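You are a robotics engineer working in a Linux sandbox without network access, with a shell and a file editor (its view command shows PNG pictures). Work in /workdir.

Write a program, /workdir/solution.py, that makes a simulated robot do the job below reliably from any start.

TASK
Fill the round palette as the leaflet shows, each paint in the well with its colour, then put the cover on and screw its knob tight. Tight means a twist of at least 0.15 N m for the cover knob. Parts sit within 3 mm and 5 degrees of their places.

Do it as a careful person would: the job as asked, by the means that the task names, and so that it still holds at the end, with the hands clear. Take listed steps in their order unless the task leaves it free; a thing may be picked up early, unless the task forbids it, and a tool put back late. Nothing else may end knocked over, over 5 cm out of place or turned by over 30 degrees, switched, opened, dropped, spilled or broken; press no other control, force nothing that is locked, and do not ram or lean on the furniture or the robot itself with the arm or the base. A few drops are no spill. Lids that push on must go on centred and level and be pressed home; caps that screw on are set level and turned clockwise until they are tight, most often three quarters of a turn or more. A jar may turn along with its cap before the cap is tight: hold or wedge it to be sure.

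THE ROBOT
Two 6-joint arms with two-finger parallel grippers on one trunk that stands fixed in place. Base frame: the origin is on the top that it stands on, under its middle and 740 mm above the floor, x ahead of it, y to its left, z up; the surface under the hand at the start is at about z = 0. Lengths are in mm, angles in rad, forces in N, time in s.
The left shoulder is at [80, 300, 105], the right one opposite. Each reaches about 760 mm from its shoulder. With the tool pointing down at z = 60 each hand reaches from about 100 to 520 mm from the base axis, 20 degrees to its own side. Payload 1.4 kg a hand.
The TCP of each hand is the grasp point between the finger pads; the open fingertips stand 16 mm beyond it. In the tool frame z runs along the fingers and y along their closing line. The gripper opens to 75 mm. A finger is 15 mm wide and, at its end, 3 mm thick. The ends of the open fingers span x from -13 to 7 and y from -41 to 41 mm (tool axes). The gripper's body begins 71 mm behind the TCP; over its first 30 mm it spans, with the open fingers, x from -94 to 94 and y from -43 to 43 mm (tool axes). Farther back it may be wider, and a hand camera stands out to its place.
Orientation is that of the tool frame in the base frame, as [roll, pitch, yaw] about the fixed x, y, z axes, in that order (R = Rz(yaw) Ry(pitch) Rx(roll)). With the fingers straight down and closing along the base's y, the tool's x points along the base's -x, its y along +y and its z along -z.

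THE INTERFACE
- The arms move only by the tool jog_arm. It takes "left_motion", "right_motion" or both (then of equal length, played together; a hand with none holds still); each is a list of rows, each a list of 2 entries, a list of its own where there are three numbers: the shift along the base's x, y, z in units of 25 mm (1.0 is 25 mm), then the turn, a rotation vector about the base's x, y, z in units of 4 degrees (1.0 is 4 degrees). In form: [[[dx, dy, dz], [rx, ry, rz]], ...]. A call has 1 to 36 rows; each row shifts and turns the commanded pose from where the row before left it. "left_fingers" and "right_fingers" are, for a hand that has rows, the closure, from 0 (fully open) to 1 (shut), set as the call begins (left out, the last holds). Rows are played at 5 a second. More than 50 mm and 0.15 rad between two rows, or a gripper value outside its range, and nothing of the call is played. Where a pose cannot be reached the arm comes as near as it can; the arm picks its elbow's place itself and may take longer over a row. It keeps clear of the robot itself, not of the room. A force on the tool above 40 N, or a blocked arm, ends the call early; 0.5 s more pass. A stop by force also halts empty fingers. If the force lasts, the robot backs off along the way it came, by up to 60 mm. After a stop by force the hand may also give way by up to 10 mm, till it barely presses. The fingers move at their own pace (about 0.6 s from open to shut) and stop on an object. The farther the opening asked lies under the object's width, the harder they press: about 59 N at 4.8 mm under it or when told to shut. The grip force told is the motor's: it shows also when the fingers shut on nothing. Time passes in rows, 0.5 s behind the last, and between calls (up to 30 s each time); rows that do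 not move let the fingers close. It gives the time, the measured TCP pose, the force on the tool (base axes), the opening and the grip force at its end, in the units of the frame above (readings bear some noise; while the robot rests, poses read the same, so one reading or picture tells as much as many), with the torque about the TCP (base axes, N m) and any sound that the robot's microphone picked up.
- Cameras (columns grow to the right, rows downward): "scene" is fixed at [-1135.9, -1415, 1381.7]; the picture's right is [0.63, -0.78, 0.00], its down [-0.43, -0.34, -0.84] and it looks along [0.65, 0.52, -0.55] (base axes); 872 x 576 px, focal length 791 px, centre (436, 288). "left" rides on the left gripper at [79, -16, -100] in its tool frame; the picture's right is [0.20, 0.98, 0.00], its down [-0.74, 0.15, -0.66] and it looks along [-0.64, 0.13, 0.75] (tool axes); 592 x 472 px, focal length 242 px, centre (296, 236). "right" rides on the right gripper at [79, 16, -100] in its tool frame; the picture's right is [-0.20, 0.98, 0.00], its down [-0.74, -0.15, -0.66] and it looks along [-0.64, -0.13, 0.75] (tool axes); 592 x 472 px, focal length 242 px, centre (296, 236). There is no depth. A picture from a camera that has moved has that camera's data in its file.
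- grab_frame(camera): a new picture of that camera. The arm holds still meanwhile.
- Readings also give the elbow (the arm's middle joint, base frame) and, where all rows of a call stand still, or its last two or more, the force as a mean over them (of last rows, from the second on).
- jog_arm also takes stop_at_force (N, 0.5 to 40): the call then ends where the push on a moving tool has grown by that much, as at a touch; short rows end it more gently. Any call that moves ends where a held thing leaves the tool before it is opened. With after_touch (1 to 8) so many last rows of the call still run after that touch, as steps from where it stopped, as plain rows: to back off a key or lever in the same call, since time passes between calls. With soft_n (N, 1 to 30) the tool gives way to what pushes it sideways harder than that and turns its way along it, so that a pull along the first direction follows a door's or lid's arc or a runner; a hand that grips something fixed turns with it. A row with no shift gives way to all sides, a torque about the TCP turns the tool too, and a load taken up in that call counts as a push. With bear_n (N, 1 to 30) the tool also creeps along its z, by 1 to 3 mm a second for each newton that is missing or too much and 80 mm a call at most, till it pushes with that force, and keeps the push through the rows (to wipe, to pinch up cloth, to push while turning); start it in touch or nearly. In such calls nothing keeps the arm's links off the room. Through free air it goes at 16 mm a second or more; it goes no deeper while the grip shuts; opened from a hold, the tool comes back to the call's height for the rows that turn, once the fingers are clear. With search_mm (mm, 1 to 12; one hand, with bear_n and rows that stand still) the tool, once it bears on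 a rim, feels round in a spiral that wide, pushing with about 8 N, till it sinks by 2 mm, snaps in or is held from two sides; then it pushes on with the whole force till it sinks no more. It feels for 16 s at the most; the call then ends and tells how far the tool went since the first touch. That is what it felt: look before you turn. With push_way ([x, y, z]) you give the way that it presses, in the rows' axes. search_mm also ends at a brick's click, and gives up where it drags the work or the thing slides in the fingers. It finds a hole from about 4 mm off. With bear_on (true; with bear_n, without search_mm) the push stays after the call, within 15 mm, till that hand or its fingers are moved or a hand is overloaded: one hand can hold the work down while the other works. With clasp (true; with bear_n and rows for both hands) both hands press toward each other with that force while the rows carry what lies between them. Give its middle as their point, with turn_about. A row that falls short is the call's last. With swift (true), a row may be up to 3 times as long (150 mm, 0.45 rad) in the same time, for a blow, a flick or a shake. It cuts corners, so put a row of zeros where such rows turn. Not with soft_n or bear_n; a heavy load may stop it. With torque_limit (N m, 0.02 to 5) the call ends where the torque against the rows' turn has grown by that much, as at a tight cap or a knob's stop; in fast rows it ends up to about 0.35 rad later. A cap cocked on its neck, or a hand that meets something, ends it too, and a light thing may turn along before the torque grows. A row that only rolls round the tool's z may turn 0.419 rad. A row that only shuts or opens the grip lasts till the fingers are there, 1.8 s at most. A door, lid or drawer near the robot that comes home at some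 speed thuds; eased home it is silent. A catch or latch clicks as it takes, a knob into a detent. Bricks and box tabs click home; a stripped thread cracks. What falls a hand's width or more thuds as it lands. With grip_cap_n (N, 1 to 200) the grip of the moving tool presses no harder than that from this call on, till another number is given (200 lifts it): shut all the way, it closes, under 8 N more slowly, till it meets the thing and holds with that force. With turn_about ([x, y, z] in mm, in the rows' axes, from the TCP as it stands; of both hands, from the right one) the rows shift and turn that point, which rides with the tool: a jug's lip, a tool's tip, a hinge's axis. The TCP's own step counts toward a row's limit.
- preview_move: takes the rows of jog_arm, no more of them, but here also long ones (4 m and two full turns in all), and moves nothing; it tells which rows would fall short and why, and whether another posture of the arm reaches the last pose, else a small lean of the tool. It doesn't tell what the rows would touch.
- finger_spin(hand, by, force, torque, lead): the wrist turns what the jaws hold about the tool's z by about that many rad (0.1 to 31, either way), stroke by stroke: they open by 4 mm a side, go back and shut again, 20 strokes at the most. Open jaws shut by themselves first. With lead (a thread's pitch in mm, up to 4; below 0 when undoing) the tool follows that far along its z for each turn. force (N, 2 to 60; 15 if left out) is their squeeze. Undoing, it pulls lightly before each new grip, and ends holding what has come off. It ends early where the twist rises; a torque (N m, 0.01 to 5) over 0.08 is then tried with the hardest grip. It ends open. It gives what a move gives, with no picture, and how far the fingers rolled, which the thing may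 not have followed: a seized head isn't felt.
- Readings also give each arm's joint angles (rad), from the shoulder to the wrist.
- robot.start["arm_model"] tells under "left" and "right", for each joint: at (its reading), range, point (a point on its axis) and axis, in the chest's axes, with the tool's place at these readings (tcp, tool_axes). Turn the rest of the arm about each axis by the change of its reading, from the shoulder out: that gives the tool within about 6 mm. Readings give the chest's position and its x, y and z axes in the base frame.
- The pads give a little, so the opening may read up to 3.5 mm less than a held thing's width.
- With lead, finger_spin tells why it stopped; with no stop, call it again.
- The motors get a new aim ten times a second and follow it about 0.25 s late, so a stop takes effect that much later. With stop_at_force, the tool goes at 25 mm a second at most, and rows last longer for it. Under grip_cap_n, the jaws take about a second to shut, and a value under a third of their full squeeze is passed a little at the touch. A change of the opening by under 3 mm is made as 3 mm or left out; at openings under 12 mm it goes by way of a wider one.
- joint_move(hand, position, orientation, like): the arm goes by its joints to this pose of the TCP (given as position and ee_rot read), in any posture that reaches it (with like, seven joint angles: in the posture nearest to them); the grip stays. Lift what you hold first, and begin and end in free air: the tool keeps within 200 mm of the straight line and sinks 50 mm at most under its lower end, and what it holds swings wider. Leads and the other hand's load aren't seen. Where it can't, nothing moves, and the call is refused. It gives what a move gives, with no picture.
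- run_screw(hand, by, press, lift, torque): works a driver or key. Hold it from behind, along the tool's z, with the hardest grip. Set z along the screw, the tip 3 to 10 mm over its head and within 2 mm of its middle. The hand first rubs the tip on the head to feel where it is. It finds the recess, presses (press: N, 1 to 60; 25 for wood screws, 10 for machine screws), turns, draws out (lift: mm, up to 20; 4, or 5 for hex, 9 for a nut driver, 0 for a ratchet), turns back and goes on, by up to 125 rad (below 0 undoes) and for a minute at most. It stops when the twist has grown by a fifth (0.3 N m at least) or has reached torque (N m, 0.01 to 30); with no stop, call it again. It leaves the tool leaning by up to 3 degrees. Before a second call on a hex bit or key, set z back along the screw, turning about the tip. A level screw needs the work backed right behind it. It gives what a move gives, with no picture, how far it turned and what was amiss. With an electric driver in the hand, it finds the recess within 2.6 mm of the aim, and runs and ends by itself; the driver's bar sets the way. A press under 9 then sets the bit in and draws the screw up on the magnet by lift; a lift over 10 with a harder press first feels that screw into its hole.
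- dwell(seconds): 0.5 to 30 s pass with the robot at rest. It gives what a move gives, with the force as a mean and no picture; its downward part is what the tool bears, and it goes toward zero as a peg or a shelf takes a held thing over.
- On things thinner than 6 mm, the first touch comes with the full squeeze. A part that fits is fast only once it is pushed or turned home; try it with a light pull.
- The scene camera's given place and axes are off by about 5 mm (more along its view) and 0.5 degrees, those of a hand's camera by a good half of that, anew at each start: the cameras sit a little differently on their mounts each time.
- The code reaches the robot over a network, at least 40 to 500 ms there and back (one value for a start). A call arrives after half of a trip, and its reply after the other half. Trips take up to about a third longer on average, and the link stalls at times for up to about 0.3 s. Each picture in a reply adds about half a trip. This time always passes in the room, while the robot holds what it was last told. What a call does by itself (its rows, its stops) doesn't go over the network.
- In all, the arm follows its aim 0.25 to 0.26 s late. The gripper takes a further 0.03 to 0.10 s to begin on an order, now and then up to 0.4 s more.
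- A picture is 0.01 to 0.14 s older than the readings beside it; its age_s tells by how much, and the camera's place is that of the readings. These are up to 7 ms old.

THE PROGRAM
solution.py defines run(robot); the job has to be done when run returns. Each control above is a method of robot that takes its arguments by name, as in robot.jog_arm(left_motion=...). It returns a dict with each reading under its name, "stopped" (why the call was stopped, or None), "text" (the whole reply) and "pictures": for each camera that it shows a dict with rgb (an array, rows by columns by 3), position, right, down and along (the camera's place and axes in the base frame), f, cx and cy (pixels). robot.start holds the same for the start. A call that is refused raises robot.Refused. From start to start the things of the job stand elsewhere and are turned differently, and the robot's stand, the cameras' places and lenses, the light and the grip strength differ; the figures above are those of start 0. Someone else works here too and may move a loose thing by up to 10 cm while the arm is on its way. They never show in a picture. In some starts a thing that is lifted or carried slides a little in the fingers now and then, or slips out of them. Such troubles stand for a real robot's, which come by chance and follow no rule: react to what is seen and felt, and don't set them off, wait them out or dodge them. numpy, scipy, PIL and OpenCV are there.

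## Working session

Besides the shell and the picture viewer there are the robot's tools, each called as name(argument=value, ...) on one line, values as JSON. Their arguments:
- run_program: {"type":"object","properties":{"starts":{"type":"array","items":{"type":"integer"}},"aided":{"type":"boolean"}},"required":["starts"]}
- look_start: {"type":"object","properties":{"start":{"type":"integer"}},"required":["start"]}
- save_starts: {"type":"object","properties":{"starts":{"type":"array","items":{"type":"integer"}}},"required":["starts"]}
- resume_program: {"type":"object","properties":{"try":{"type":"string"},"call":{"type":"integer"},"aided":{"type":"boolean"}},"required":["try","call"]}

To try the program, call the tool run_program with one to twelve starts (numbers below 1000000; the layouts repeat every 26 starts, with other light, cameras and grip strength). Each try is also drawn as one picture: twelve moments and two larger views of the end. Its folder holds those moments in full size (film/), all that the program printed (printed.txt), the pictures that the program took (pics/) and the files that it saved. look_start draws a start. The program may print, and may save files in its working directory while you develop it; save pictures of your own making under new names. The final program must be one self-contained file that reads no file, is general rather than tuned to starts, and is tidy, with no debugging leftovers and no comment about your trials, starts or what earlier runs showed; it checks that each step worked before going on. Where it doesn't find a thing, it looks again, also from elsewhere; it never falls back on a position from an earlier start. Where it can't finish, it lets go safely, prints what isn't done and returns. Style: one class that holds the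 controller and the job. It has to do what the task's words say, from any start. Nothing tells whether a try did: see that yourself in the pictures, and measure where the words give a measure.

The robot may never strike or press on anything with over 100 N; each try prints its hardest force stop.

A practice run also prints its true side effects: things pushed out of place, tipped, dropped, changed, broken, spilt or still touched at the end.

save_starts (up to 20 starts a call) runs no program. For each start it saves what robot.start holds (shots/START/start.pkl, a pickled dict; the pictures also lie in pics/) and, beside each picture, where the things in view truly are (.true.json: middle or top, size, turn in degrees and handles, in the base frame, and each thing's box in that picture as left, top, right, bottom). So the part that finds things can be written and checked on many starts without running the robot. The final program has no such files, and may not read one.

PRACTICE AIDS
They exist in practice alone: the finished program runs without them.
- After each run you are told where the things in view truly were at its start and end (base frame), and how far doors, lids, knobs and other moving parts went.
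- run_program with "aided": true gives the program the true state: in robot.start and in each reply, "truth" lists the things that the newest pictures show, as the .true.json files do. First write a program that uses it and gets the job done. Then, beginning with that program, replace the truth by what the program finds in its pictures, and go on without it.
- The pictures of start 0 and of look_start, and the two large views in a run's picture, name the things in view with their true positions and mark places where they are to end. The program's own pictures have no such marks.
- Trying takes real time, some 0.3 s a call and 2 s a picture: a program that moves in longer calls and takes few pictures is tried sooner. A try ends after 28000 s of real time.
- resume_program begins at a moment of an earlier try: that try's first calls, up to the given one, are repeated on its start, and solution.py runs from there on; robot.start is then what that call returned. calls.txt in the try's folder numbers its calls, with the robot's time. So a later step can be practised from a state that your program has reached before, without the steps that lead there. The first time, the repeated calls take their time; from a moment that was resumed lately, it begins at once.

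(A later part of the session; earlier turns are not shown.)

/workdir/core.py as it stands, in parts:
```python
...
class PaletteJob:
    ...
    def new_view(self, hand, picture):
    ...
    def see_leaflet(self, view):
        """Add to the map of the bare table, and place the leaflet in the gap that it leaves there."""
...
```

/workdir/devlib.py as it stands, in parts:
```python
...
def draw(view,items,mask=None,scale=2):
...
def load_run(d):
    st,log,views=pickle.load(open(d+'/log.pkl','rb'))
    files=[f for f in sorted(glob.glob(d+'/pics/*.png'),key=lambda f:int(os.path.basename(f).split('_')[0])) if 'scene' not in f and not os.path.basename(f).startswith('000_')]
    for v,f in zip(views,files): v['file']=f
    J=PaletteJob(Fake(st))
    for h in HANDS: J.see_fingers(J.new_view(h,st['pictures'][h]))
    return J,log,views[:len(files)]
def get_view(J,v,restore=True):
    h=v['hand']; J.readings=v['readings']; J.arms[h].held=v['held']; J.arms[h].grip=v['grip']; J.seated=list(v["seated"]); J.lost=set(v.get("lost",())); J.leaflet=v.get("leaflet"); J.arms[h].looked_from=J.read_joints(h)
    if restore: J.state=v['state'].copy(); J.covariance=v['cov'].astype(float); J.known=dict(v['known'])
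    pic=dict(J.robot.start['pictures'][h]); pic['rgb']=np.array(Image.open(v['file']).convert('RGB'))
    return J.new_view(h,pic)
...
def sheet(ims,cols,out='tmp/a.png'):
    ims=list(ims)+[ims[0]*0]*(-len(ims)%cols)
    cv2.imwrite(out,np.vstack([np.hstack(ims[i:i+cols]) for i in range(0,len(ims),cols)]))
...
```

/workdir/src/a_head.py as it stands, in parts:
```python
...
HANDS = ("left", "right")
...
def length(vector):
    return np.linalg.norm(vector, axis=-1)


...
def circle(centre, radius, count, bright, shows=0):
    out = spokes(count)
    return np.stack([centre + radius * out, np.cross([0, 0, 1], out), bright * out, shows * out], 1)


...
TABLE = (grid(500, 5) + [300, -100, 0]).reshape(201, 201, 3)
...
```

```bash
cd /workdir && cat src/g_knob.py src/h_main.py src/z_dev.py src/z_full.py devlib.py; grep -n -B12 -A8 'no way to take' runs/046_start100/notes.txt | cut -c1-220
```

```text
    # ------------------------------------------------------------ screwing the knob

    def at_knob(self, z, yaw):
        """The tool pose that grips the knob on the post, with its foot at z."""
        return upright(*self.known["palette"][:2, 3], z, yaw) @ hold_of("knob", 0)

    def stroke_yaws(self, z):
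        """The yaws through which the right hand can turn the knob, in clockwise order."""
        x, y = self.known["palette"][:2, 3] - self.arms["right"].base[:2]
        yaws = np.arctan2(y, x) + np.arange(105, -106, -5) * DEG
        yaws = [yaw for yaw in yaws if self.can_work("right", self.at_knob(z, yaw), 4)]
        if len(yaws) < 6:
            raise Failure("the post is out of reach")
        return yaws

    def twist(self, angle, pace, push=0.0, **options):
        """Turn the hand clockwise about the post, following the thread.  Tells whether it got there."""
        x, y = self.known["palette"][:2, 3]
        tool = upright(-x, -y, -push) @ self.tool_pose("right")
        turns = np.linspace(0, angle, int(angle / pace) + 2)[1:]
        path = [self.aim_at("right", upright(x, y, -PITCH * turn / (2 * np.pi), -turn) @ tool)
                for turn in turns]
        try:
            self.play("right", path, **options)
        except Failure:
            return False
        return True

    def takes_twist(self, friction):
        """Whether the gripped knob stands a twist without turning on."""
        for angle in (0.06, 0.08, 0.1):
            self.twist(angle, 0.02)
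            if self.readings["right_moment"][2] > friction + TWIST:
                return True
        return False

    def knob_z(self, z):
        """Look how high the knob's foot is on the post; it is expected near z."""
        view = self.look("right")
        palette = self.see_palette(view)
        z = None if palette is None else self.see_knob(view, palette, z)
        if z is None:
            self.seated.remove("knob")
            self.take_as_lost("knob")
            raise Failure("it is not on the post")
        return z

    def go_back(self, z, yaws):
        """Let go of the knob, and turn the hand back round it to the first of these yaws."""
        self.set_fingers("right", WIDTH["knob"] + 14)
        now = yaws[-1] + wrapped(yaw_of(self.tool_pose("right") @ TOOL_DOWN) - yaws[-1] - 2) + 2
        knots = [self.aim_at("right", self.at_knob(z + 1, yaw)) for yaw in np.linspace(now, yaws[0], 16)]
        self.play("right", self.paced("right", knots, 25))
        self.settle("right", self.at_knob(z, yaws[0]), 6)

    def screw_knob(self):
        """Turn the knob on the post, stroke by stroke, until it is down and tight."""
        down, z, drags, turned = seat_of("knob")[2, 3], POST_Z - SINK["knob"], [], 0.0
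        if not self.grips("right", WIDTH["knob"]):
            self.take_turn("right")
            self.travel("right", raised(self.at_knob(z, self.stroke_yaws(z)[0]), HOVER), WIDTH["knob"] + 14)
            z = self.knob_z((z + down) / 2)
        while turned < 70:
            yaws, start, tight = self.stroke_yaws(z), yaw_of(self.tool_pose("right") @ TOOL_DOWN), False
            middle = yaws[len(yaws) // 2]
            angle = max(wrapped(start - middle) + middle - yaws[-1], 0.5)
            if self.grips("right", WIDTH["knob"]):
                if self.twist(angle, 0.125 if z > down + 1.5 else 0.07, 2.0, torque_limit=TWIST):
                    drags.append(self.readings["right_moment"][2])
                else:
                    tight = self.takes_twist(np.clip(np.median(drags or [0.1]), 0, 0.2))
            turned += angle
            self.go_back(z, yaws)
            z = self.knob_z(z)
            if tight and z < down + 1.2:
                return
            self.set_fingers("right", 0)
        raise Failure("it does not come tight")

    # ------------------------------------------------------------ the job

    def begin(self):
        for hand in HANDS:
            picture = self.readings["pictures"][hand]
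            self.see_fingers(self.new_view(hand, picture))
            self.see_all(self.new_view(hand, picture), THINGS)
        self.survey(THINGS)

    def recover(self):
        """After a mishap: get the working hand into free air, and see what has become of its load."""
        hand = self.working
        arm = self.arms[hand]
        self.readings = self.robot.dwell(seconds=1.0)
        if arm.held and not self.has_load(hand):
            self.take_as_lost(arm.held)
            arm.held = None
        self.draw_up(hand)
        view = self.look(hand)
        self.see_all(view, self.lost)
        if arm.held and not self.see_load(view):
            self.set_down(hand)

    def draw_up(self, hand):
        """Raise a hand clear of all things, letting go of what it can't take along."""
        if not self.arms[hand].held:
            self.set_fingers(hand, min(self.readings[hand + "_grip_width"] + 12, OPEN_WIDTH))
        self.lift(hand, max(110 - self.tool_pose(hand)[2, 3], 25 if self.arms[hand].held else 10))
        if not self.arms[hand].held:
            self.set_fingers(hand, OPEN_WIDTH)

    def do(self, name):
        """Fit one part, beginning again after each mishap."""
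        mishaps = []
        while len(mishaps) < 8:
            try:
                if mishaps:
                    self.recover()
                self.fit_part(name)
                if name == "knob":
                    self.screw_knob()
                return
            except (Failure, self.robot.Refused) as failure:
                print(f"Trouble with {title_of(name)}: {failure}.")
                mishaps.append(failure)
                if sum(isinstance(mishap, NotFound) for mishap in mishaps) == 3:
                    break
        raise Failure(mishaps[-1])

    def leave(self):
        """Put back what is still held, and draw both hands back."""
        for hand in sorted(HANDS, key=lambda hand: hand != self.working):
            try:
                if self.arms[hand].held:
                    spot = self.known[self.arms[hand].held]
                    self.draw_up(hand)
                    self.travel(hand, self.over_spot(hand, spot, 34))
                    self.lower_onto(hand, spot)
                self.draw_up(hand)
                self.travel(hand, self.lookout(hand, *REST))
            except (Failure, self.robot.Refused) as failure:
                print(f"The {hand} hand can't draw back: {failure}.")

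    def run(self):
        undone = list(PARTS)
        try:
            self.begin()
            while undone:
                self.do(undone[0])
                undone.pop(0)
        except Exception as failure:    # whatever went wrong, the hands still have to let go
            print(f"Not done: {', '.join(map(title_of, undone))} ({failure}).")
        else:
            print("The palette is filled, its cover is on and the knob is tight.")
        self.leave()


import pickle, time
np.set_printoptions(suppress=True, linewidth=170, precision=2)
def tname(n): return {'palette':'round palette','cover':'palette cover','knob':'cover knob'}.get(n) or f"{n} paint {kind_of(n)}"
class Spy:
    def __init__(s, robot):
        s.robot, s.start, s.Refused, s.n, s.truth, s.log = robot, robot.start, robot.Refused, 0, {}, []
    def __getattr__(s, name):
        def call(**kw):
            s.n += 1; r = getattr(s.robot, name)(**kw)
            for t in r.get('truth') or []: s.truth[t['name']] = t
            s.log.append((s.n, name, kw, {k: v for k, v in r.items() if k != 'pictures'}))
            return r
        return call
def show(p): return 'None' if p is None else f"{p[:3,3]} yaw {yaw_of(p)/DEG:.1f} lean {lean_of(p)/DEG:.1f}"
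def showd(d): return f"rot {d[:3]/DEG} pos {d[3:]}"
class Dev(PaletteJob):
    views = []; lines = []; last_error = None; last_fit = None; events = []
    def note(s, *a): s.lines.append(' '.join([f"[{s.robot.n} t={s.readings['time']:.0f}]"] + [str(x) for x in a]))
    def event(s, *a): s.note('!!', *a); s.events.append(s.lines[-1])
    def true(s, n):
        t = s.robot.truth.get(tname(n)); return t and (t['centre'], t['yaw'], t['tilt'])
    def q(s): return 'q %.2f' % (s.last_fit.quality if s.last_fit else -1)
    def fit(s, *a, **k):
        s.last_fit = super().fit(*a, **k); return s.last_fit
    def see_load(s, view):
        before = s.arms[view.hand].grip; ok = super().see_load(view); a = s.arms[view.hand]
        s.slid = length(difference(a.grip, before) * [30, 30, 0, 1, 1, 1]) > 2.5
        (s.event if s.slid or not ok else s.note)('load', a.held, ok, showd(difference(a.grip, before)), s.q(), 'w', view.width, 'SLID' if s.slid else '', s.true(a.held))
        return ok
    def plan_fetch(s, due):
        t = time.time(); name, *r = super().plan_fetch(due)
        (s.note if name == due else s.event)('plan', name, r[0], show(r[1] @ TOOL_DOWN), 'at', show(s.known[name]), '%.1fs' % (time.time() - t), 'lw %.0f room %.0f' % (s.leeway(r[0], s.known[name] @ r[1], opening_for(name, r[1])), s.room(name, s.known[name], r[1]))); return name, *r
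    def settle(s, hand, tool, rows=14):
        try: super().settle(hand, tool, rows)
        finally: s.note('settle', showd(difference(s.tool_pose(hand), tool)))
    def shake_down(s, seat, z, width):
        super().shake_down(seat, z, width); s.note('shaken to %.1f z %.1f' % (z, s.load_z()), s.readings['right_contact_force'])
    def gauge_depth(s, z):
        g = s.arms['right'].grip; super().gauge_depth(z); s.event('gauge', s.arms['right'].held, showd(difference(s.arms['right'].grip, g)), s.true(s.arms['right'].held))
    def is_seated(s, view, name, palette):
        ok = super().is_seated(view, name, palette); (s.note if ok else s.event)('seated', name, ok, s.q(), s.true(name)); return ok
    def see_stray(s, view, name, trusted):
        p = super().see_stray(view, name, trusted); s.event('stray', name, show(p), s.q(), s.true(name)); return p
    def hindrance(s, hand, tool, w):
        h = super().hindrance(hand, tool, w)
        if h: s.note('hindrance', hand, h, 'lw %.0f' % s.leeway(hand, tool, w), s.posture_of(hand, tool) * [57.3, 1, 1, 57.3, 57.3, 57.3])
        return h
    def plan_slide(s):
        r = super().plan_slide(); s.event('slide', r[0], r[2], show(s.known['palette'])); return r
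    def see_knob(s, view, palette, z):
        z = super().see_knob(view, palette, z); s.note('knob z', z, s.q(), s.true('knob'), s.true('palette')); return z
    def twist(s, angle, pace, push=0.0, **o):
        ok = super().twist(angle, pace, push, **o); s.note('twist %.2f' % angle, ok, s.readings['right_moment'], s.readings['right_contact_force'], s.readings['right_gripper_force']); return ok
    def takes_twist(s, friction):
        ok = super().takes_twist(friction); s.event('takes twist', ok, 'friction', friction, 'read', s.readings['right_moment'][2]); return ok
    def play(s, hand, path, opening=None, **o):
        try: super().play(hand, path, opening, **o)
        except Failure as e:
            if 'torque_limit' not in o: s.event('play', hand, str(e)[:150], s.readings[hand + '_position'], s.readings[hand + '_grip_width'])
            raise
    def survey(s, wanted):
        if s.missing(wanted): s.note('survey', s.missing(wanted))
        super().survey(wanted)
    def recover(s):
        name = s.due() or 'knob'; s.event('recover', name, s.true(name)); super().recover(); s.event('recovered', show(s.known.get(name)), s.true(name))
    def do(s, name):
        if s.CP: s.checkpoint(name)
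        return super().do(name)
    CP = True
    def look(s, hand):
        v = super().look(hand)
        s.views.append(dict(n=s.robot.n, hand=hand, readings={k: x for k, x in s.readings.items() if k != 'pictures'}, state=s.state.copy(), cov=s.covariance.astype(np.float32), known=dict(s.known), seated=list(s.seated), lost=set(s.lost), leaflet=s.leaflet, held=s.arms[hand].held, grip=s.arms[hand].grip))
        return v
    def dump(s):
        pickle.dump((s.robot.start, s.robot.log, s.views), open('log.pkl', 'wb'))
        open('notes.txt', 'w').write('\n'.join(s.lines) + '\n')
    def checkpoint(s, tag):
        pickle.dump({k: v for k, v in s.__dict__.items() if k not in ('robot', 'views', 'last_fit')}, open(f'cp_{tag}.pkl', 'wb'))
        s.note('checkpoint', tag)
def resumed(robot, path):
    J = Dev.__new__(Dev); J.__dict__.update(pickle.load(open(path, 'rb'))); J.robot = Spy(robot); J.robot.start = None
    return J
def run(robot):
    J = Dev(Spy(robot))
    try:
        J.run()
    finally:
        J.dump()
import pickle,json,importlib,numpy as np,cv2
from core import *
import core
np.set_printoptions(suppress=True,linewidth=170,precision=2)
class Fake:
    def __init__(s,st): s.start=st
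def tname(n): return {'palette':'round palette','cover':'palette cover','knob':'cover knob'}.get(n) or f"{n} paint {kind_of(n)}"
def truth(T,n):
    for t in T:
        if t['name']==tname(n): return upright(*t['centre'][:2],t['foot_top_z'][0],(t['yaw']+(90 if n=='palette' else 0))*DEG)
def draw(view,items,mask=None,scale=2):
    im=np.clip(view.rgb*1.2,0,255).astype(np.uint8)
    if mask is not None: im[mask==0,2]=120
    im=cv2.resize(im,None,fx=scale,fy=scale,interpolation=cv2.INTER_CUBIC)
    for outline,pose in items:
        px,n,sh=PaletteJob.edge_pixels(PaletteJob,view,'pot',placed(pose,outline))
        for p in px[sh]:
            if np.abs(p).max()<2000: cv2.circle(im,tuple(int(v) for v in p*scale),1,(0,255,0),-1)
    return np.ascontiguousarray(im[::-1,::-1,::-1])
import glob,os
from PIL import Image
def load_run(d):
    st,log,views=pickle.load(open(d+'/log.pkl','rb'))
    files=[f for f in sorted(glob.glob(d+'/pics/*.png'),key=lambda f:int(os.path.basename(f).split('_')[0])) if 'scene' not in f and not os.path.basename(f).startswith('000_')]
    for v,f in zip(views,files): v['file']=f
    J=PaletteJob(Fake(st))
    for h in HANDS: J.see_fingers(J.new_view(h,st['pictures'][h]))
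    return J,log,views[:len(files)]
def get_view(J,v,restore=True):
    h=v['hand']; J.readings=v['readings']; J.arms[h].held=v['held']; J.arms[h].grip=v['grip']; J.seated=list(v["seated"]); J.lost=set(v.get("lost",())); J.leaflet=v.get("leaflet"); J.arms[h].looked_from=J.read_joints(h)
    if restore: J.state=v['state'].copy(); J.covariance=v['cov'].astype(float); J.known=dict(v['known'])
    pic=dict(J.robot.start['pictures'][h]); pic['rgb']=np.array(Image.open(v['file']).convert('RGB'))
    return J.new_view(h,pic)
def crop(view,items,at,scale=4,size=460,mask=None):
    im=draw(view,items,mask,scale); c=(np.array([592,472])-project(view,at))*scale
    return cv2.getRectSubPix(im,(size,size),tuple(c))
def sheet(ims,cols,out='tmp/a.png'):
    ims=list(ims)+[ims[0]*0]*(-len(ims)%cols)
    cv2.imwrite(out,np.vstack([np.hstack(ims[i:i+cols]) for i in range(0,len(ims),cols)]))
def show(p): return 'None' if p is None else f"{p[:3,3]} yaw {yaw_of(p)/DEG:.1f} lean {lean_of(p)/DEG:.1f}"
def load_resumed(base,d):
    J,_,_=load_run(base)
    st,log,vs=pickle.load(open(d+'/log.pkl','rb'))
    files=[f for f in sorted(glob.glob(d+'/pics/*.png'),key=lambda f:int(os.path.basename(f).split('_')[0])) if 'scene' not in f and not os.path.basename(f).startswith('000_')]
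    for v,f in zip(vs,files[-len(vs):]): v['file']=f
    return J,log,vs
```

```bash
cd /workdir && cat runs/046_start100/printed.txt | head; grep -n -B8 -A8 'recover red' runs/046_start100/notes.txt | cut -c1-220
cat > dev83.py <<'E'
from devlib import *
J,log,views=load_run('runs/046_start100')
for v in views:
    if 85<=v['n']<=112:
        print(v['n'],v['hand'],'leaflet',v['leaflet'],'held',v['held'],v['seated'])
        print('   ',{k:tuple(np.round(p[:2,3]).astype(int).tolist()) for k,p in v['known'].items()})
T={}
for n,name,kw,r in log:
    if n<=103:
        for t in r.get('truth') or []: T[t['name']]=t
for k,t in T.items(): print(k,t['centre'],t['yaw'])
E
python3 dev83.py
```

```text
Trouble with the red pan: there is no way to take it and bring it to its seat.
The palette is filled, its cover is on and the knob is tight.
44-[91 t=157] settle rot [-0.01  0.05 -0.09] pos [ 0.25 -0.8   0.8 ]
45-[95 t=160] load pink True rot [-0.04 -0.17  0.03] pos [ 0.07 -0.04 -0.03] q 0.95 w 37.6  ([181.0, 40.0, 31.0], -150.0, 1)
46-[97 t=164] load pink True rot [-0.04 -0.12  0.06] pos [-0.2  -0.12 -0.02] q 0.90 w 37.6  ([277.0, -240.0, 55.0], -135.0, 1)
47-[98 t=168] settle rot [ 0.12  0.27 -0.08] pos [0.09 0.49 0.36]
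48-[99 t=168] load pink True rot [-0.01 -0.17  0.25] pos [-0.01 -0.08 -0.03] q 0.95 w 37.6  ([278.0, -242.0, 38.0], -135.0, 0)
49-[100 t=173] shaken to 8.8 z 10.8 [-0.2, 1.5, 0.4]
50-[103 t=176] seated pink True q 1.00 ([277.0, -242.0, 22.0], -135.0, 0)
51-[103 t=176] checkpoint red
52:[103 t=176] !! recover red ([402.0, -25.0, 10.0], -1.0, 0)
53-[108 t=189] !! recovered [402.92 -24.72   0.  ] yaw -1.0 lean 0.0 ([402.0, -25.0, 10.0], -1.0, 0)
54-[108 t=189] plan red right [ 0.   0.  25.5] yaw 90.0 lean 0.0 at [402.92 -24.72   0.  ] yaw -1.0 lean 0.0 0.0s lw 60 room 20
55-[111 t=195] settle rot [-0.18 -0.17  0.09] pos [-0.43  0.82  0.78]
56-[113 t=198] settle rot [-0.12  0.07 -0.22] pos [ 0.06 -1.37  1.58]
57-[115 t=202] settle rot [0.09 0.28 0.19] pos [-0.88 -0.19 -0.88]
58-[119 t=205] load red True rot [ 0.   -0.17 -0.34] pos [-0.23 -0.42 -0.04] q 1.00 w 37.6  ([403.0, -24.0, 39.0], -1.0, 0)
59-[121 t=209] load red True rot [-0.08  0.03  0.27] pos [ 0.14 -0.02 -0.02] q 0.91 w 37.6  ([329.0, -259.0, 54.0], -90.0, 1)
60-[122 t=212] settle rot [-0.31  0.25 -0.31] pos [-0.38  0.12  0.26]
86 right leaflet [ 362. -110.    0.] held None ['black', 'grey', 'brown']
    {'pink': (180, 40), 'orange': (511, 95), 'palette': (330, -190), 'green': (489, -48), 'cover': (404, -468), 'yellow': (312, 40), 'blue': (243, -20), 'purple': (387, 77), 'red': (404, -25), 'teal': (176, 140), 'knob': (593, 103)}
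88 right leaflet [ 362. -110.    0.] held None ['black', 'grey', 'brown']
    {'pink': (181, 45), 'orange': (511, 95), 'palette': (330, -190), 'green': (489, -48), 'cover': (404, -468), 'yellow': (313, 40), 'blue': (244, -20), 'purple': (387, 77), 'red': (404, -25), 'teal': (176, 140), 'knob': (593, 103)}
90 right leaflet [ 362. -110.    0.] held None ['black', 'grey', 'brown']
    {'pink': (181, 42), 'orange': (511, 95), 'palette': (330, -190), 'green': (489, -48), 'cover': (404, -468), 'yellow': (313, 40), 'blue': (244, -20), 'purple': (387, 77), 'red': (404, -25), 'teal': (176, 140), 'knob': (593, 103)}
92 right leaflet [ 362. -110.    0.] held None ['black', 'grey', 'brown']
    {'pink': (181, 42), 'orange': (511, 95), 'palette': (330, -190), 'green': (489, -48), 'cover': (404, -468), 'yellow': (313, 40), 'blue': (244, -20), 'purple': (387, 77), 'red': (404, -25), 'teal': (176, 140), 'knob': (593, 103)}
95 right leaflet [ 362. -110.    0.] held pink ['black', 'grey', 'brown']
    {'pink': (181, 42), 'orange': (511, 95), 'palette': (330, -190), 'green': (489, -48), 'cover': (404, -468), 'yellow': (313, 40), 'blue': (244, -20), 'purple': (387, 77), 'red': (404, -25), 'teal': (176, 140), 'knob': (593, 103)}
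97 right leaflet [ 362. -110.    0.] held pink ['black', 'grey', 'brown']
    {'pink': (181, 42), 'orange': (511, 95), 'palette': (330, -190), 'green': (489, -48), 'cover': (404, -468), 'yellow': (313, 40), 'blue': (244, -20), 'purple': (387, 77), 'red': (404, -25), 'teal': (176, 140), 'knob': (593, 103)}
99 right leaflet [ 362. -110.    0.] held pink ['black', 'grey', 'brown']
    {'pink': (181, 42), 'orange': (511, 95), 'palette': (329, -191), 'green': (489, -48), 'cover': (404, -468), 'yellow': (313, 40), 'blue': (244, -20), 'purple': (387, 77), 'red': (404, -25), 'teal': (176, 140), 'knob': (593, 103)}
103 right leaflet [ 362. -110.    0.] held None ['black', 'grey', 'brown']
    {'orange': (511, 95), 'palette': (329, -191), 'green': (489, -48), 'cover': (404, -468), 'yellow': (313, 40), 'blue': (244, -20), 'purple': (387, 77), 'red': (404, -25), 'teal': (176, 140), 'knob': (593, 103)}
108 right leaflet [ 362. -110.    0.] held None ['black', 'grey', 'brown', 'pink']
    {'palette': (329, -191), 'red': (403, -25), 'green': (489, -48), 'purple': (387, 77), 'yellow': (313, 40), 'blue': (244, -20), 'orange': (511, 95), 'knob': (593, 103), 'teal': (176, 140), 'cover': (404, -468)}
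110 right leaflet [ 582. -205.    0.] held None ['black', 'grey', 'brown', 'pink']
    {'palette': (329, -191), 'red': (403, -25), 'green': (489, -48), 'purple': (386, 78), 'yellow': (313, 40), 'blue': (244, -20), 'orange': (511, 95), 'knob': (593, 103), 'teal': (176, 140), 'cover': (404, -468)}
112 right leaflet [ 547. -195.    0.] held None ['black', 'grey', 'brown', 'pink']
    {'palette': (329, -191), 'red': (404, -25), 'green': (489, -47), 'purple': (386, 78), 'yellow': (313, 40), 'blue': (243, -20), 'orange': (511, 95), 'knob': (593, 103), 'teal': (176, 140), 'cover': (404, -468)}
round palette [329.0, -189.0, 35.0] -90.0
blue paint pan [243.0, -20.0, 10.0] -13.0
red paint pan [402.0, -25.0, 10.0] -1.0
green paint pan [486.0, -47.0, 10.0] -8.0
yellow paint pan [312.0, 40.0, 10.0] 2.0
purple paint pan [385.0, 77.0, 10.0] 6.0
orange paint pan [508.0, 95.0, 10.0] -20.0
teal paint pan [177.0, 139.0, 10.0] 4.0
pink paint pan [277.0, -242.0, 22.0] -135.0
grey paint pot [343.0, -213.0, 22.0] -147.0
black paint pot [343.0, -164.0, 22.0] -14.0
brown paint pot [300.0, -189.0, 22.0] -96.0
palette cover [402.0, -466.0, 18.0] -89.0
cover knob [587.0, 101.0, 9.0] -110.0
palette leaflet [638.0, -200.0, 133.0] -90.0
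saucer [57.0, -535.0, 14.0] -90.0
unfinished study [82.0, -680.0, 33.0] -90.0
panel rest [82.0, -680.0, 14.0] -90.0
```

```bash
cd /workdir && cat > dev84.py <<'E'
import pickle,glob,numpy as np,sys
for d in sorted(glob.glob('runs/04[236]_*')):
    try: st,log,views=pickle.load(open(d+'/log.pkl','rb'))
    except Exception as e: print(d,e); continue
    L=[t for t in st['truth'] if t['name']=='palette leaflet']
    if not L:
        L=[t for n,name,kw,r in log for t in (r.get('truth') or []) if t['name']=='palette leaflet']
    c=np.array(L[0]['centre'][:2])
    e=np.array([ (v['leaflet'][:2]-c) if v['leaflet'] is not None else [np.nan,np.nan] for v in views])
    ok=~np.isnan(e[:,0])
    bad=ok&((np.abs(e[:,0]+50)>50)|(np.abs(e[:,1])>50))
    print(d[5:],c,L[0]['yaw'],'none',(~ok).sum(),'bad',bad.sum(),'of',len(e),'med',np.nanmedian(e,0),'last bad n',views[np.where(bad)[0][-1]]['n'] if bad.any() else '', e[bad][0] if bad.any() else '')
E
python3 dev84.py; grep -n -i -A7 'def leaflet_gap' src/*.py; grep -n -i 'leaflet\|^TABLE' src/a_head.py src/b_model.py src/d_move.py
```

```text
042_start64 [ 638. -200.] -90.0 none 0 bad 1 of 146 med [-96.   0.] last bad n 3 [-236. -105.]
042_start68 [ 634. -115.] -90.0 none 0 bad 3 of 179 med [-97.  -5.] last bad n 7 [-277.   10.]
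042_start70 [ 593. -242.] -91.0 none 0 bad 50 of 160 med [-96.  -8.] last bad n 156 [-101.   62.]
042_start73 [ 633. -116.] -93.0 none 0 bad 3 of 161 med [-96.   1.] last bad n 8 [-101.    1.]
042_start74 [ 638. -200.] -90.0 none 0 bad 0 of 148 med [-96.   0.] last bad n  
042_start75 [ 638. -204.] -90.0 none 0 bad 0 of 166 med [-96.  -1.] last bad n  
042_start76 [ 652. -233.] -90.0 none 0 bad 0 of 153 med [-95.  -2.] last bad n  
042_start77 [ 644. -194.] -92.0 none 0 bad 1 of 155 med [-97.  -6.] last bad n 3 [-287.   94.]
042_start78 [ 644. -154.] -92.0 none 0 bad 3 of 178 med [-97.  -1.] last bad n 22 [-102.   -6.]
042_start79 [ 594. -156.] -91.0 none 0 bad 0 of 170 med [-97.  -4.] last bad n  
042_start80 [ 644. -207.] -90.0 none 0 bad 0 of 158 med [-97.  -3.] last bad n  
042_start81 [ 594. -165.] -89.0 none 0 bad 0 of 177 med [-97.   0.] last bad n  
043_start82 [ 641. -209.] -91.0 none 0 bad 1 of 157 med [-99.  -1.] last bad n 3 [-104.    4.]
043_start83 [526.   9.] -89.0 none 0 bad 5 of 174 med [-99.  -4.] last bad n 12 [-104.   -4.]
043_start84 [ 638. -200.] -90.0 none 0 bad 149 of 149 med [-101.   -5.] last bad n 427 [-316.   85.]
043_start85 [ 648. -254.] -90.0 none 0 bad 1 of 159 med [-96.  -1.] last bad n 3 [-201.  144.]
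043_start87 [ 650. -170.] -90.0 none 0 bad 0 of 147 med [-98.   0.] last bad n  
043_start88 [ 647. -170.] -90.0 none 0 bad 0 of 155 med [-95.   0.] last bad n  
043_start89 [ 638. -200.] -90.0 none 0 bad 1 of 175 med [-96.   0.] last bad n 3 [-211.  105.]
043_start90 [ 638. -200.] -90.0 none 0 bad 1 of 154 med [-96.   0.] last bad n 3 [-241. -105.]
043_start91 [ 646. -233.] -91.0 none 0 bad 0 of 164 med [-94.  -7.] last bad n  
043_start92 [ 646. -208.] -89.0 none 0 bad 0 of 171 med [-99.  -2.] last bad n  
043_start93 [ 627. -110.] -89.0 none 0 bad 0 of 159 med [-95.   0.] last bad n  
043_start94 [ 634. -115.] -90.0 none 0 bad 3 of 162 med [-97.  -5.] last bad n 7 [-87. 140.]
046_start100 [ 638. -200.] -90.0 none 0 bad 144 of 154 med [114. 240.] last bad n 449 [-151.   95.]
046_start101 [ 638. -204.] -90.0 none 0 bad 0 of 175 med [-96.  -6.] last bad n  
046_start102 [ 652. -233.] -90.0 none 0 bad 0 of 160 med [-95.  -2.] last bad n  
046_start103 [ 644. -194.] -92.0 none 0 bad 0 of 150 med [-97.  -6.] last bad n  
046_start104 [ 644. -154.] -92.0 none 0 bad 1 of 154 med [-97.  -1.] last bad n 3 [-102.   -1.]
046_start105 [ 594. -156.] -91.0 none 0 bad 0 of 160 med [-97.  -4.] last bad n  
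046_start106 [ 644. -207.] -90.0 none 0 bad 0 of 159 med [-97.  -8.] last bad n  
046_start95 [572. -54.] -89.0 none 0 bad 4 of 190 med [-100.   -1.] last bad n 10 [-115.   -6.]
046_start96 [ 593. -242.] -91.0 none 0 bad 144 of 167 med [-101.   -3.] last bad n 488 [-101.   62.]
046_start97 [ 639. -200.] -91.0 none 0 bad 0 of 174 med [-97.   0.] last bad n  
046_start98 [ 644. -168.] -88.0 none 0 bad 0 of 155 med [-92.  -2.] last bad n  
046_start99 [ 633. -116.] -93.0 none 0 bad 4 of 150 med [-96.   1.] last bad n 10 [-101.    1.]
src/d_move.py:55:    def leaflet_gap(self, points):
src/d_move.py-56-        """How far points stay from the leaflet and from the wall behind it."""
src/d_move.py-57-        if self.leaflet is None:
src/d_move.py-58-            return np.full(points.shape[:-1], np.inf)
src/d_move.py-59-        x, y, z = np.moveaxis(points - self.leaflet, -1, 0)
src/d_move.py-60-        face = np.maximum(z * np.sin(LEAFLET_LEAN) - x * np.cos(LEAFLET_LEAN), np.abs(y) - LEAFLET_WIDTH / 2)
src/d_move.py-61-        return np.minimum(face, LEAFLET_DEPTH - x)
src/d_move.py-62-
src/a_head.py:20:# The parts, in the leaflet's order, with the bearing of their seats on the palette.
src/a_head.py:40:# The leaflet stands against the back wall and leans back from its front edge.
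src/a_head.py:41:LEAFLET_WIDTH, LEAFLET_DEPTH, LEAFLET_LEAN = 420.0, 193.0, 35 * DEG
src/a_head.py:382:TABLE = (grid(500, 5) + [300, -100, 0]).reshape(201, 201, 3)
src/b_model.py:14:        self.leaflet = None     # the middle of its front edge
src/d_move.py:55:    def leaflet_gap(self, points):
src/d_move.py:56:        """How far points stay from the leaflet and from the wall behind it."""
src/d_move.py:57:        if self.leaflet is None:
src/d_move.py:59:        x, y, z = np.moveaxis(points - self.leaflet, -1, 0)
src/d_move.py:60:        face = np.maximum(z * np.sin(LEAFLET_LEAN) - x * np.cos(LEAFLET_LEAN), np.abs(y) - LEAFLET_WIDTH / 2)
src/d_move.py:61:        return np.minimum(face, LEAFLET_DEPTH - x)
src/d_move.py:64:        """How far the hand stays from the robot's body and the leaflet, if it can reach this pose."""
src/d_move.py:68:        return min(self.body_gap(hand, joints, width), self.leaflet_gap(carry(tool, OPEN_GRIPPER)).min())
src/d_move.py:128:        """Raise the tool straight up, but for drawing away from the robot's body and the leaflet."""
```

```bash
cd /workdir && cat src/d_move.py
```

```text
    # ------------------------------------------------------------ moving

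    def play(self, hand, path, opening=None, **options):
        """Run an arm through these joint readings, one a row."""
        arm = self.arms[hand]
        if opening is not None:
            options[hand + "_fingers"] = float(1 - opening / OPEN_WIDTH)
        for first in range(0, len(path), 36):
            knots = path[first:first + 36]
            self.readings = self.robot.jog_arm(**{hand + "_motion": self.rows(hand, knots)}, **options)
            arm.aim = knots[-1]
            if self.readings["stopped"] or "out of reach" in self.readings["text"]:
                arm.aim = self.read_joints(hand)
                if "joint 4 at its end" in self.readings["text"]:
                    arm.aim[3] = PITCH_STOP
                if self.readings["stopped"]:
                    raise Failure(self.readings["stopped"])
                raise OutOfReach(f"the {hand} arm fell short")

    def steps(self, hand, knots):
        """The tool's turns and shifts from the present aim through these joint readings."""
        poses = [self.chain(hand, joints)[0] for joints in (self.arms[hand].aim, *knots)]
        return np.array([difference(end, start) for start, end in zip(poses, poses[1:])])

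    def rows(self, hand, knots):
        return [[(step[3:] / 25).tolist(), (step[:3] / (4 * DEG)).tolist()] for step in self.steps(hand, knots)]

    def paced(self, hand, knots, pace):
        """Rows from the present aim through these joint readings, at most pace apart."""
        steps, knots = self.steps(hand, knots), np.array([self.arms[hand].aim, *knots])
        rows = np.r_[0, np.cumsum(np.maximum(length(steps[:, 3:]) / pace, length(steps[:, :3]) / 0.13))]
        ticks = np.linspace(0, rows[-1], int(rows[-1]) + 2)[1:]
        return list(np.stack([np.interp(ticks, rows, column) for column in knots.T], 1))

    def refused(self, hand, knots):
        """At which of these joint readings the controller would keep the arm short."""
        reply = self.robot.preview_move(**{hand + "_motion": self.rows(hand, knots)})
        rows = reply.get(f"{hand} hand would fall short", "").split("(")[0]
        return [int(number) - 1 for number in re.findall(r"\d+", rows)]

    def body_gap(self, hand, joints, width):
        """Roughly, how far an arm with its fingers width apart stays from the robot's body."""
        side = 1 if hand == "right" else -1
        tool, points, _ = self.chain(hand, joints)
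        finger = FINGER_BALLS + [0, width / 2, 0, 0]
        balls = np.vstack([finger, finger * [1, -1, 1, 1], HAND_BALLS * [1, side, 1, 1]])
        centres = np.vstack([carry(tool, balls[:, :3]), np.linspace(points[2], points[3], 5)[2:], points[4]])
        body = np.vstack([BODY * [1, side, 1, 1, side, 1, 1], [*points[1], *points[2], 41],
                          [*points[1], *points[1] + [0, 0, 1], 46]])
        offsets, axes = centres[:, None] - body[:, :3], body[:, 3:6] - body[:, :3]
        along = ((offsets * axes).sum(-1) / length(axes) ** 2).clip(0, 1)
        gaps = (length(offsets - along[..., None] * axes) - body[:, 6]).min(1)
        return (gaps - np.r_[balls[:, 3], 25, 36, 36, 36]).min()

    def leaflet_gap(self, points):
        """How far points stay from the leaflet and from the wall behind it."""
        if self.leaflet is None:
            return np.full(points.shape[:-1], np.inf)
        x, y, z = np.moveaxis(points - self.leaflet, -1, 0)
        face = np.maximum(z * np.sin(LEAFLET_LEAN) - x * np.cos(LEAFLET_LEAN), np.abs(y) - LEAFLET_WIDTH / 2)
        return np.minimum(face, LEAFLET_DEPTH - x)

    def clearance(self, hand, tool, width):
        """How far the hand stays from the robot's body and the leaflet, if it can reach this pose."""
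        joints = self.joints_for(hand, tool)
        if joints is None:
            return -np.inf
        return min(self.body_gap(hand, joints, width), self.leaflet_gap(carry(tool, OPEN_GRIPPER)).min())

    def within_reach(self, hand, tool, gap=-np.inf, width=OPEN_WIDTH):
        """The joint readings for a pose in free air, drawn in or leant out as far as it takes.

        The hand is also moved aside until it has this clearance."""
        posture = self.posture_of(hand, tool)
        steps = np.vstack([np.zeros(6), np.pad(spokes(4) * [0.008, 2, 0], ((0, 0), (0, 3)))])
        for _ in range(150):
            if self.joints_for(hand, self.tool_of(hand, posture)) is not None:
                break
            posture[0] = np.clip(posture[0], JOINT_LIMITS[0, 0] + 0.08, JOINT_LIMITS[1, 0] - 0.08)
            posture[5] *= 0.998
            posture -= [0, 2, 0, 0, 0, 0] if posture[1] > 300 else [0, 1, 0, 0.008, 0, 0]
        for _ in range(40):
            if self.clearance(hand, self.tool_of(hand, posture), width) >= gap:
                break
            posture = max(posture + steps, key=lambda near: self.clearance(hand, self.tool_of(hand, near), width))
        return self.aim_at(hand, self.tool_of(hand, posture))

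    def aim_at(self, hand, tool):
        joints = self.joints_for(hand, tool)
        if joints is None:
            raise OutOfReach(f"the {hand} arm can't reach where it has to")
        return joints

    @staticmethod
    def shaken(path, widths):
        """The path with a quick to and fro of so many friction bands, which frees the joints."""
        signs = (-1) ** np.arange(len(widths))
        return list(path + np.outer(signs * widths, FRICTION_BAND * [1, 1, -1, 1, 1, 1]))

    def shake_to(self, hand, joints, rows):
        """Go straight to these joint readings and shake the joints free, less so if there is no room."""
        for width in (2.6, 1.2, 0.4):
            shake = self.shaken(joints, np.linspace(width, 0.4, rows))
            with contextlib.suppress(OutOfReach):
                return self.play(hand, self.paced(hand, [joints], 15) + shake + [joints])
        return None

    def distance(self, hand, joints):
        """How far the TCP is from where these joint readings would put it."""
        return length((self.true_pose(hand, joints) - self.tool_pose(hand))[:3, 3])

    def settle(self, hand, tool, rows=14):
        """Come to rest at a pose nearby.  What the arm lacks then is put down to its aim, if that helps."""
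        arm, joints = self.arms[hand], self.aim_at(hand, tool)
        self.shake_to(hand, joints, rows)
        if 6 < self.distance(hand, joints) < 45:
            lag = (self.read_joints(hand) - arm.aim) * min(self.distance(hand, joints) / 12, 1)
            arm.aim = arm.aim + lag
            self.shake_to(hand, joints, rows)
            if self.distance(hand, joints) > 8:
                arm.aim = arm.aim - lag
                self.shake_to(hand, joints, rows)
        if self.distance(hand, joints) > 8:
            raise Failure("something is in the hand's way")
        arm.aim = arm.aim + 0.6 * (self.read_joints(hand) - arm.aim)

    def lift(self, hand, height):
        """Raise the tool straight up, but for drawing away from the robot's body and the leaflet."""
        tool, width = self.tool_pose(hand), self.readings[hand + "_grip_width"]
        gap = max(self.clearance(hand, tool, width), -5)
        knots = [self.within_reach(hand, raised(tool, z), min(gap + z / 4, 15), width)
                 for z in np.linspace(0, height, 8)[1:]]
        with contextlib.suppress(OutOfReach):
            self.play(hand, self.paced(hand, knots, 12))
        if (self.tool_pose(hand) - tool)[2, 3] < min(0.5 * height, height - 22):
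            raise OutOfReach(f"the {hand} hand can't rise")

    def set_fingers(self, hand, opening):
        self.play(hand, [self.arms[hand].aim] * 3, opening)

    def route(self, hand, goal, width):
        """Joint readings that lead to a pose in free air, over and round all that stands about."""
        arm = self.arms[hand]
        start, end = self.posture_of(hand, self.tool_pose(hand)), self.posture_of(hand, goal)
        postures = np.linspace(start, end, 41)
        swung = np.abs(postures[:, :1] - [start[0], end[0]])
        inward = postures[:, 0] * (1 if hand == "right" else -1)
        widest = np.interp(inward, np.array([60, 82]) * DEG, [330, 175])
        postures[:, 1] = np.minimum(postures[:, 1], ([start[1], end[1]] - 600 * swung).max(1).clip(widest))
        tools = np.array([self.tool_of(hand, posture) for posture in postures])
        underside = OPEN_GRIPPER
        if arm.held:
            underside = np.vstack([underside, carry(arm.grip, grid(RADIUS[kind_of(arm.held)] * 0.8, 8))])
        points = np.array([carry(tool, underside) for tool in tools])
        floor = np.full(points.shape[:2], POST_Z + (32 if arm.held == "cover" else 20))
        if arm.held and "palette" in self.known:
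            floor[length(points[..., :2] - self.known["palette"][:2, 3]) > 45] = 54
        way = np.r_[0, np.cumsum(length(np.diff(tools[:, :2, 3], axis=0)) + abs(end[5] - start[5]))]
        heights = tools[:, 2, 3] + (floor - points[..., 2]).max(1)
        heights = (heights - np.abs(way - way[:, None])).max(1)
        heights = np.minimum(heights, np.minimum(tools[0, 2, 3] + 3 * way, tools[-1, 2, 3] + 3 * (way[-1] - way)))
        gaps = np.minimum(max(self.clearance(hand, tools[0], width), -5) + way / 3, 10 + (way[-1] - way) / 3)
        return [self.within_reach(hand, raised(tool, max(height - tool[2, 3], 0)), min(gap, 20), width)
                for tool, height, gap in zip(tools, heights, gaps)]

    def travel(self, hand, goal, opening=None):
        """Go to a pose in free air, or nearly; from where the arm got to if it fell short."""
        pace = 25 if self.arms[hand].held else 35
        for _ in range(2):
            route = self.route(hand, goal, opening or self.readings[hand + "_grip_width"])
            with contextlib.suppress(OutOfReach):
                self.play(hand, self.paced(hand, route, pace), opening)
            if length(self.steps(hand, route[-1:])[0] * [150, 150, 150, 1, 1, 1]) < 30:
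                if self.distance(hand, route[-1]) > 30:
                    self.settle(hand, self.true_pose(hand, route[-1]), 6)
                return
        raise OutOfReach(f"the {hand} arm fell short")

    def lookout(self, hand, swing, radius, height, lean, roll):
        """A pose high above the table.  Angles are in degrees, towards the other arm or outwards."""
        side = DEG if hand == "right" else -DEG
        return self.tool_of(hand, [side * swing, radius, height, -lean * DEG, 0, side * roll])

    def take_turn(self, hand):
        """Get the other arm out of this one's way."""
        if self.working != hand:
            other = HANDS[1 - HANDS.index(hand)]
            self.travel(other, self.lookout(other, *REST))
            self.working = hand
```

```bash
cd /workdir && grep -n -A6 'def wood_mask' src/a_head.py; cat > dev85.py <<'E'
from devlib import *
import sys
ims=[]
for d in sys.argv[1:]:
    J,log,views=load_run('runs/'+d)
    st=J.robot.start
    for h in HANDS: J.see_leaflet(J.new_view(h,st['pictures'][h]))
    def snap(tag):
        im=np.clip(128+127*np.tanh(J.bare*50),0,255).astype(np.uint8)
        im=cv2.cvtColor(cv2.resize(im,None,fx=2,fy=2,interpolation=cv2.INTER_NEAREST),cv2.COLOR_GRAY2BGR)
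        if J.leaflet is not None:
            k=np.unravel_index(length(TABLE-J.leaflet).argmin(),TABLE.shape[:2]); cv2.circle(im,(int(k[1]*2),int(k[0]*2)),5,(0,0,255),-1)
        im=np.ascontiguousarray(im[::-1,::-1]); cv2.putText(im,tag,(5,15),0,0.5,(0,255,0)); ims.append(im)
    for i,v in enumerate(views[:60]):
        view=get_view(J,v); J.see_leaflet(view)
        if i in (3,12,59): snap(d+' %d'%v['n'])
    ims.append(cv2.resize(draw(get_view(J,views[1]),[],scale=1),(402,402)))
sheet(ims,4)
E
python3 dev85.py 046_start100 043_start84 046_start96
```

```text
378:def wood_mask(hsv):
379-    return (np.abs(hsv[..., 0] - 37) < 12) & (np.abs(hsv[..., 1] - 0.37) < 0.2) & (hsv[..., 2] > 25)
380-
381-
382-TABLE = (grid(500, 5) + [300, -100, 0]).reshape(201, 201, 3)
383-
384-
```

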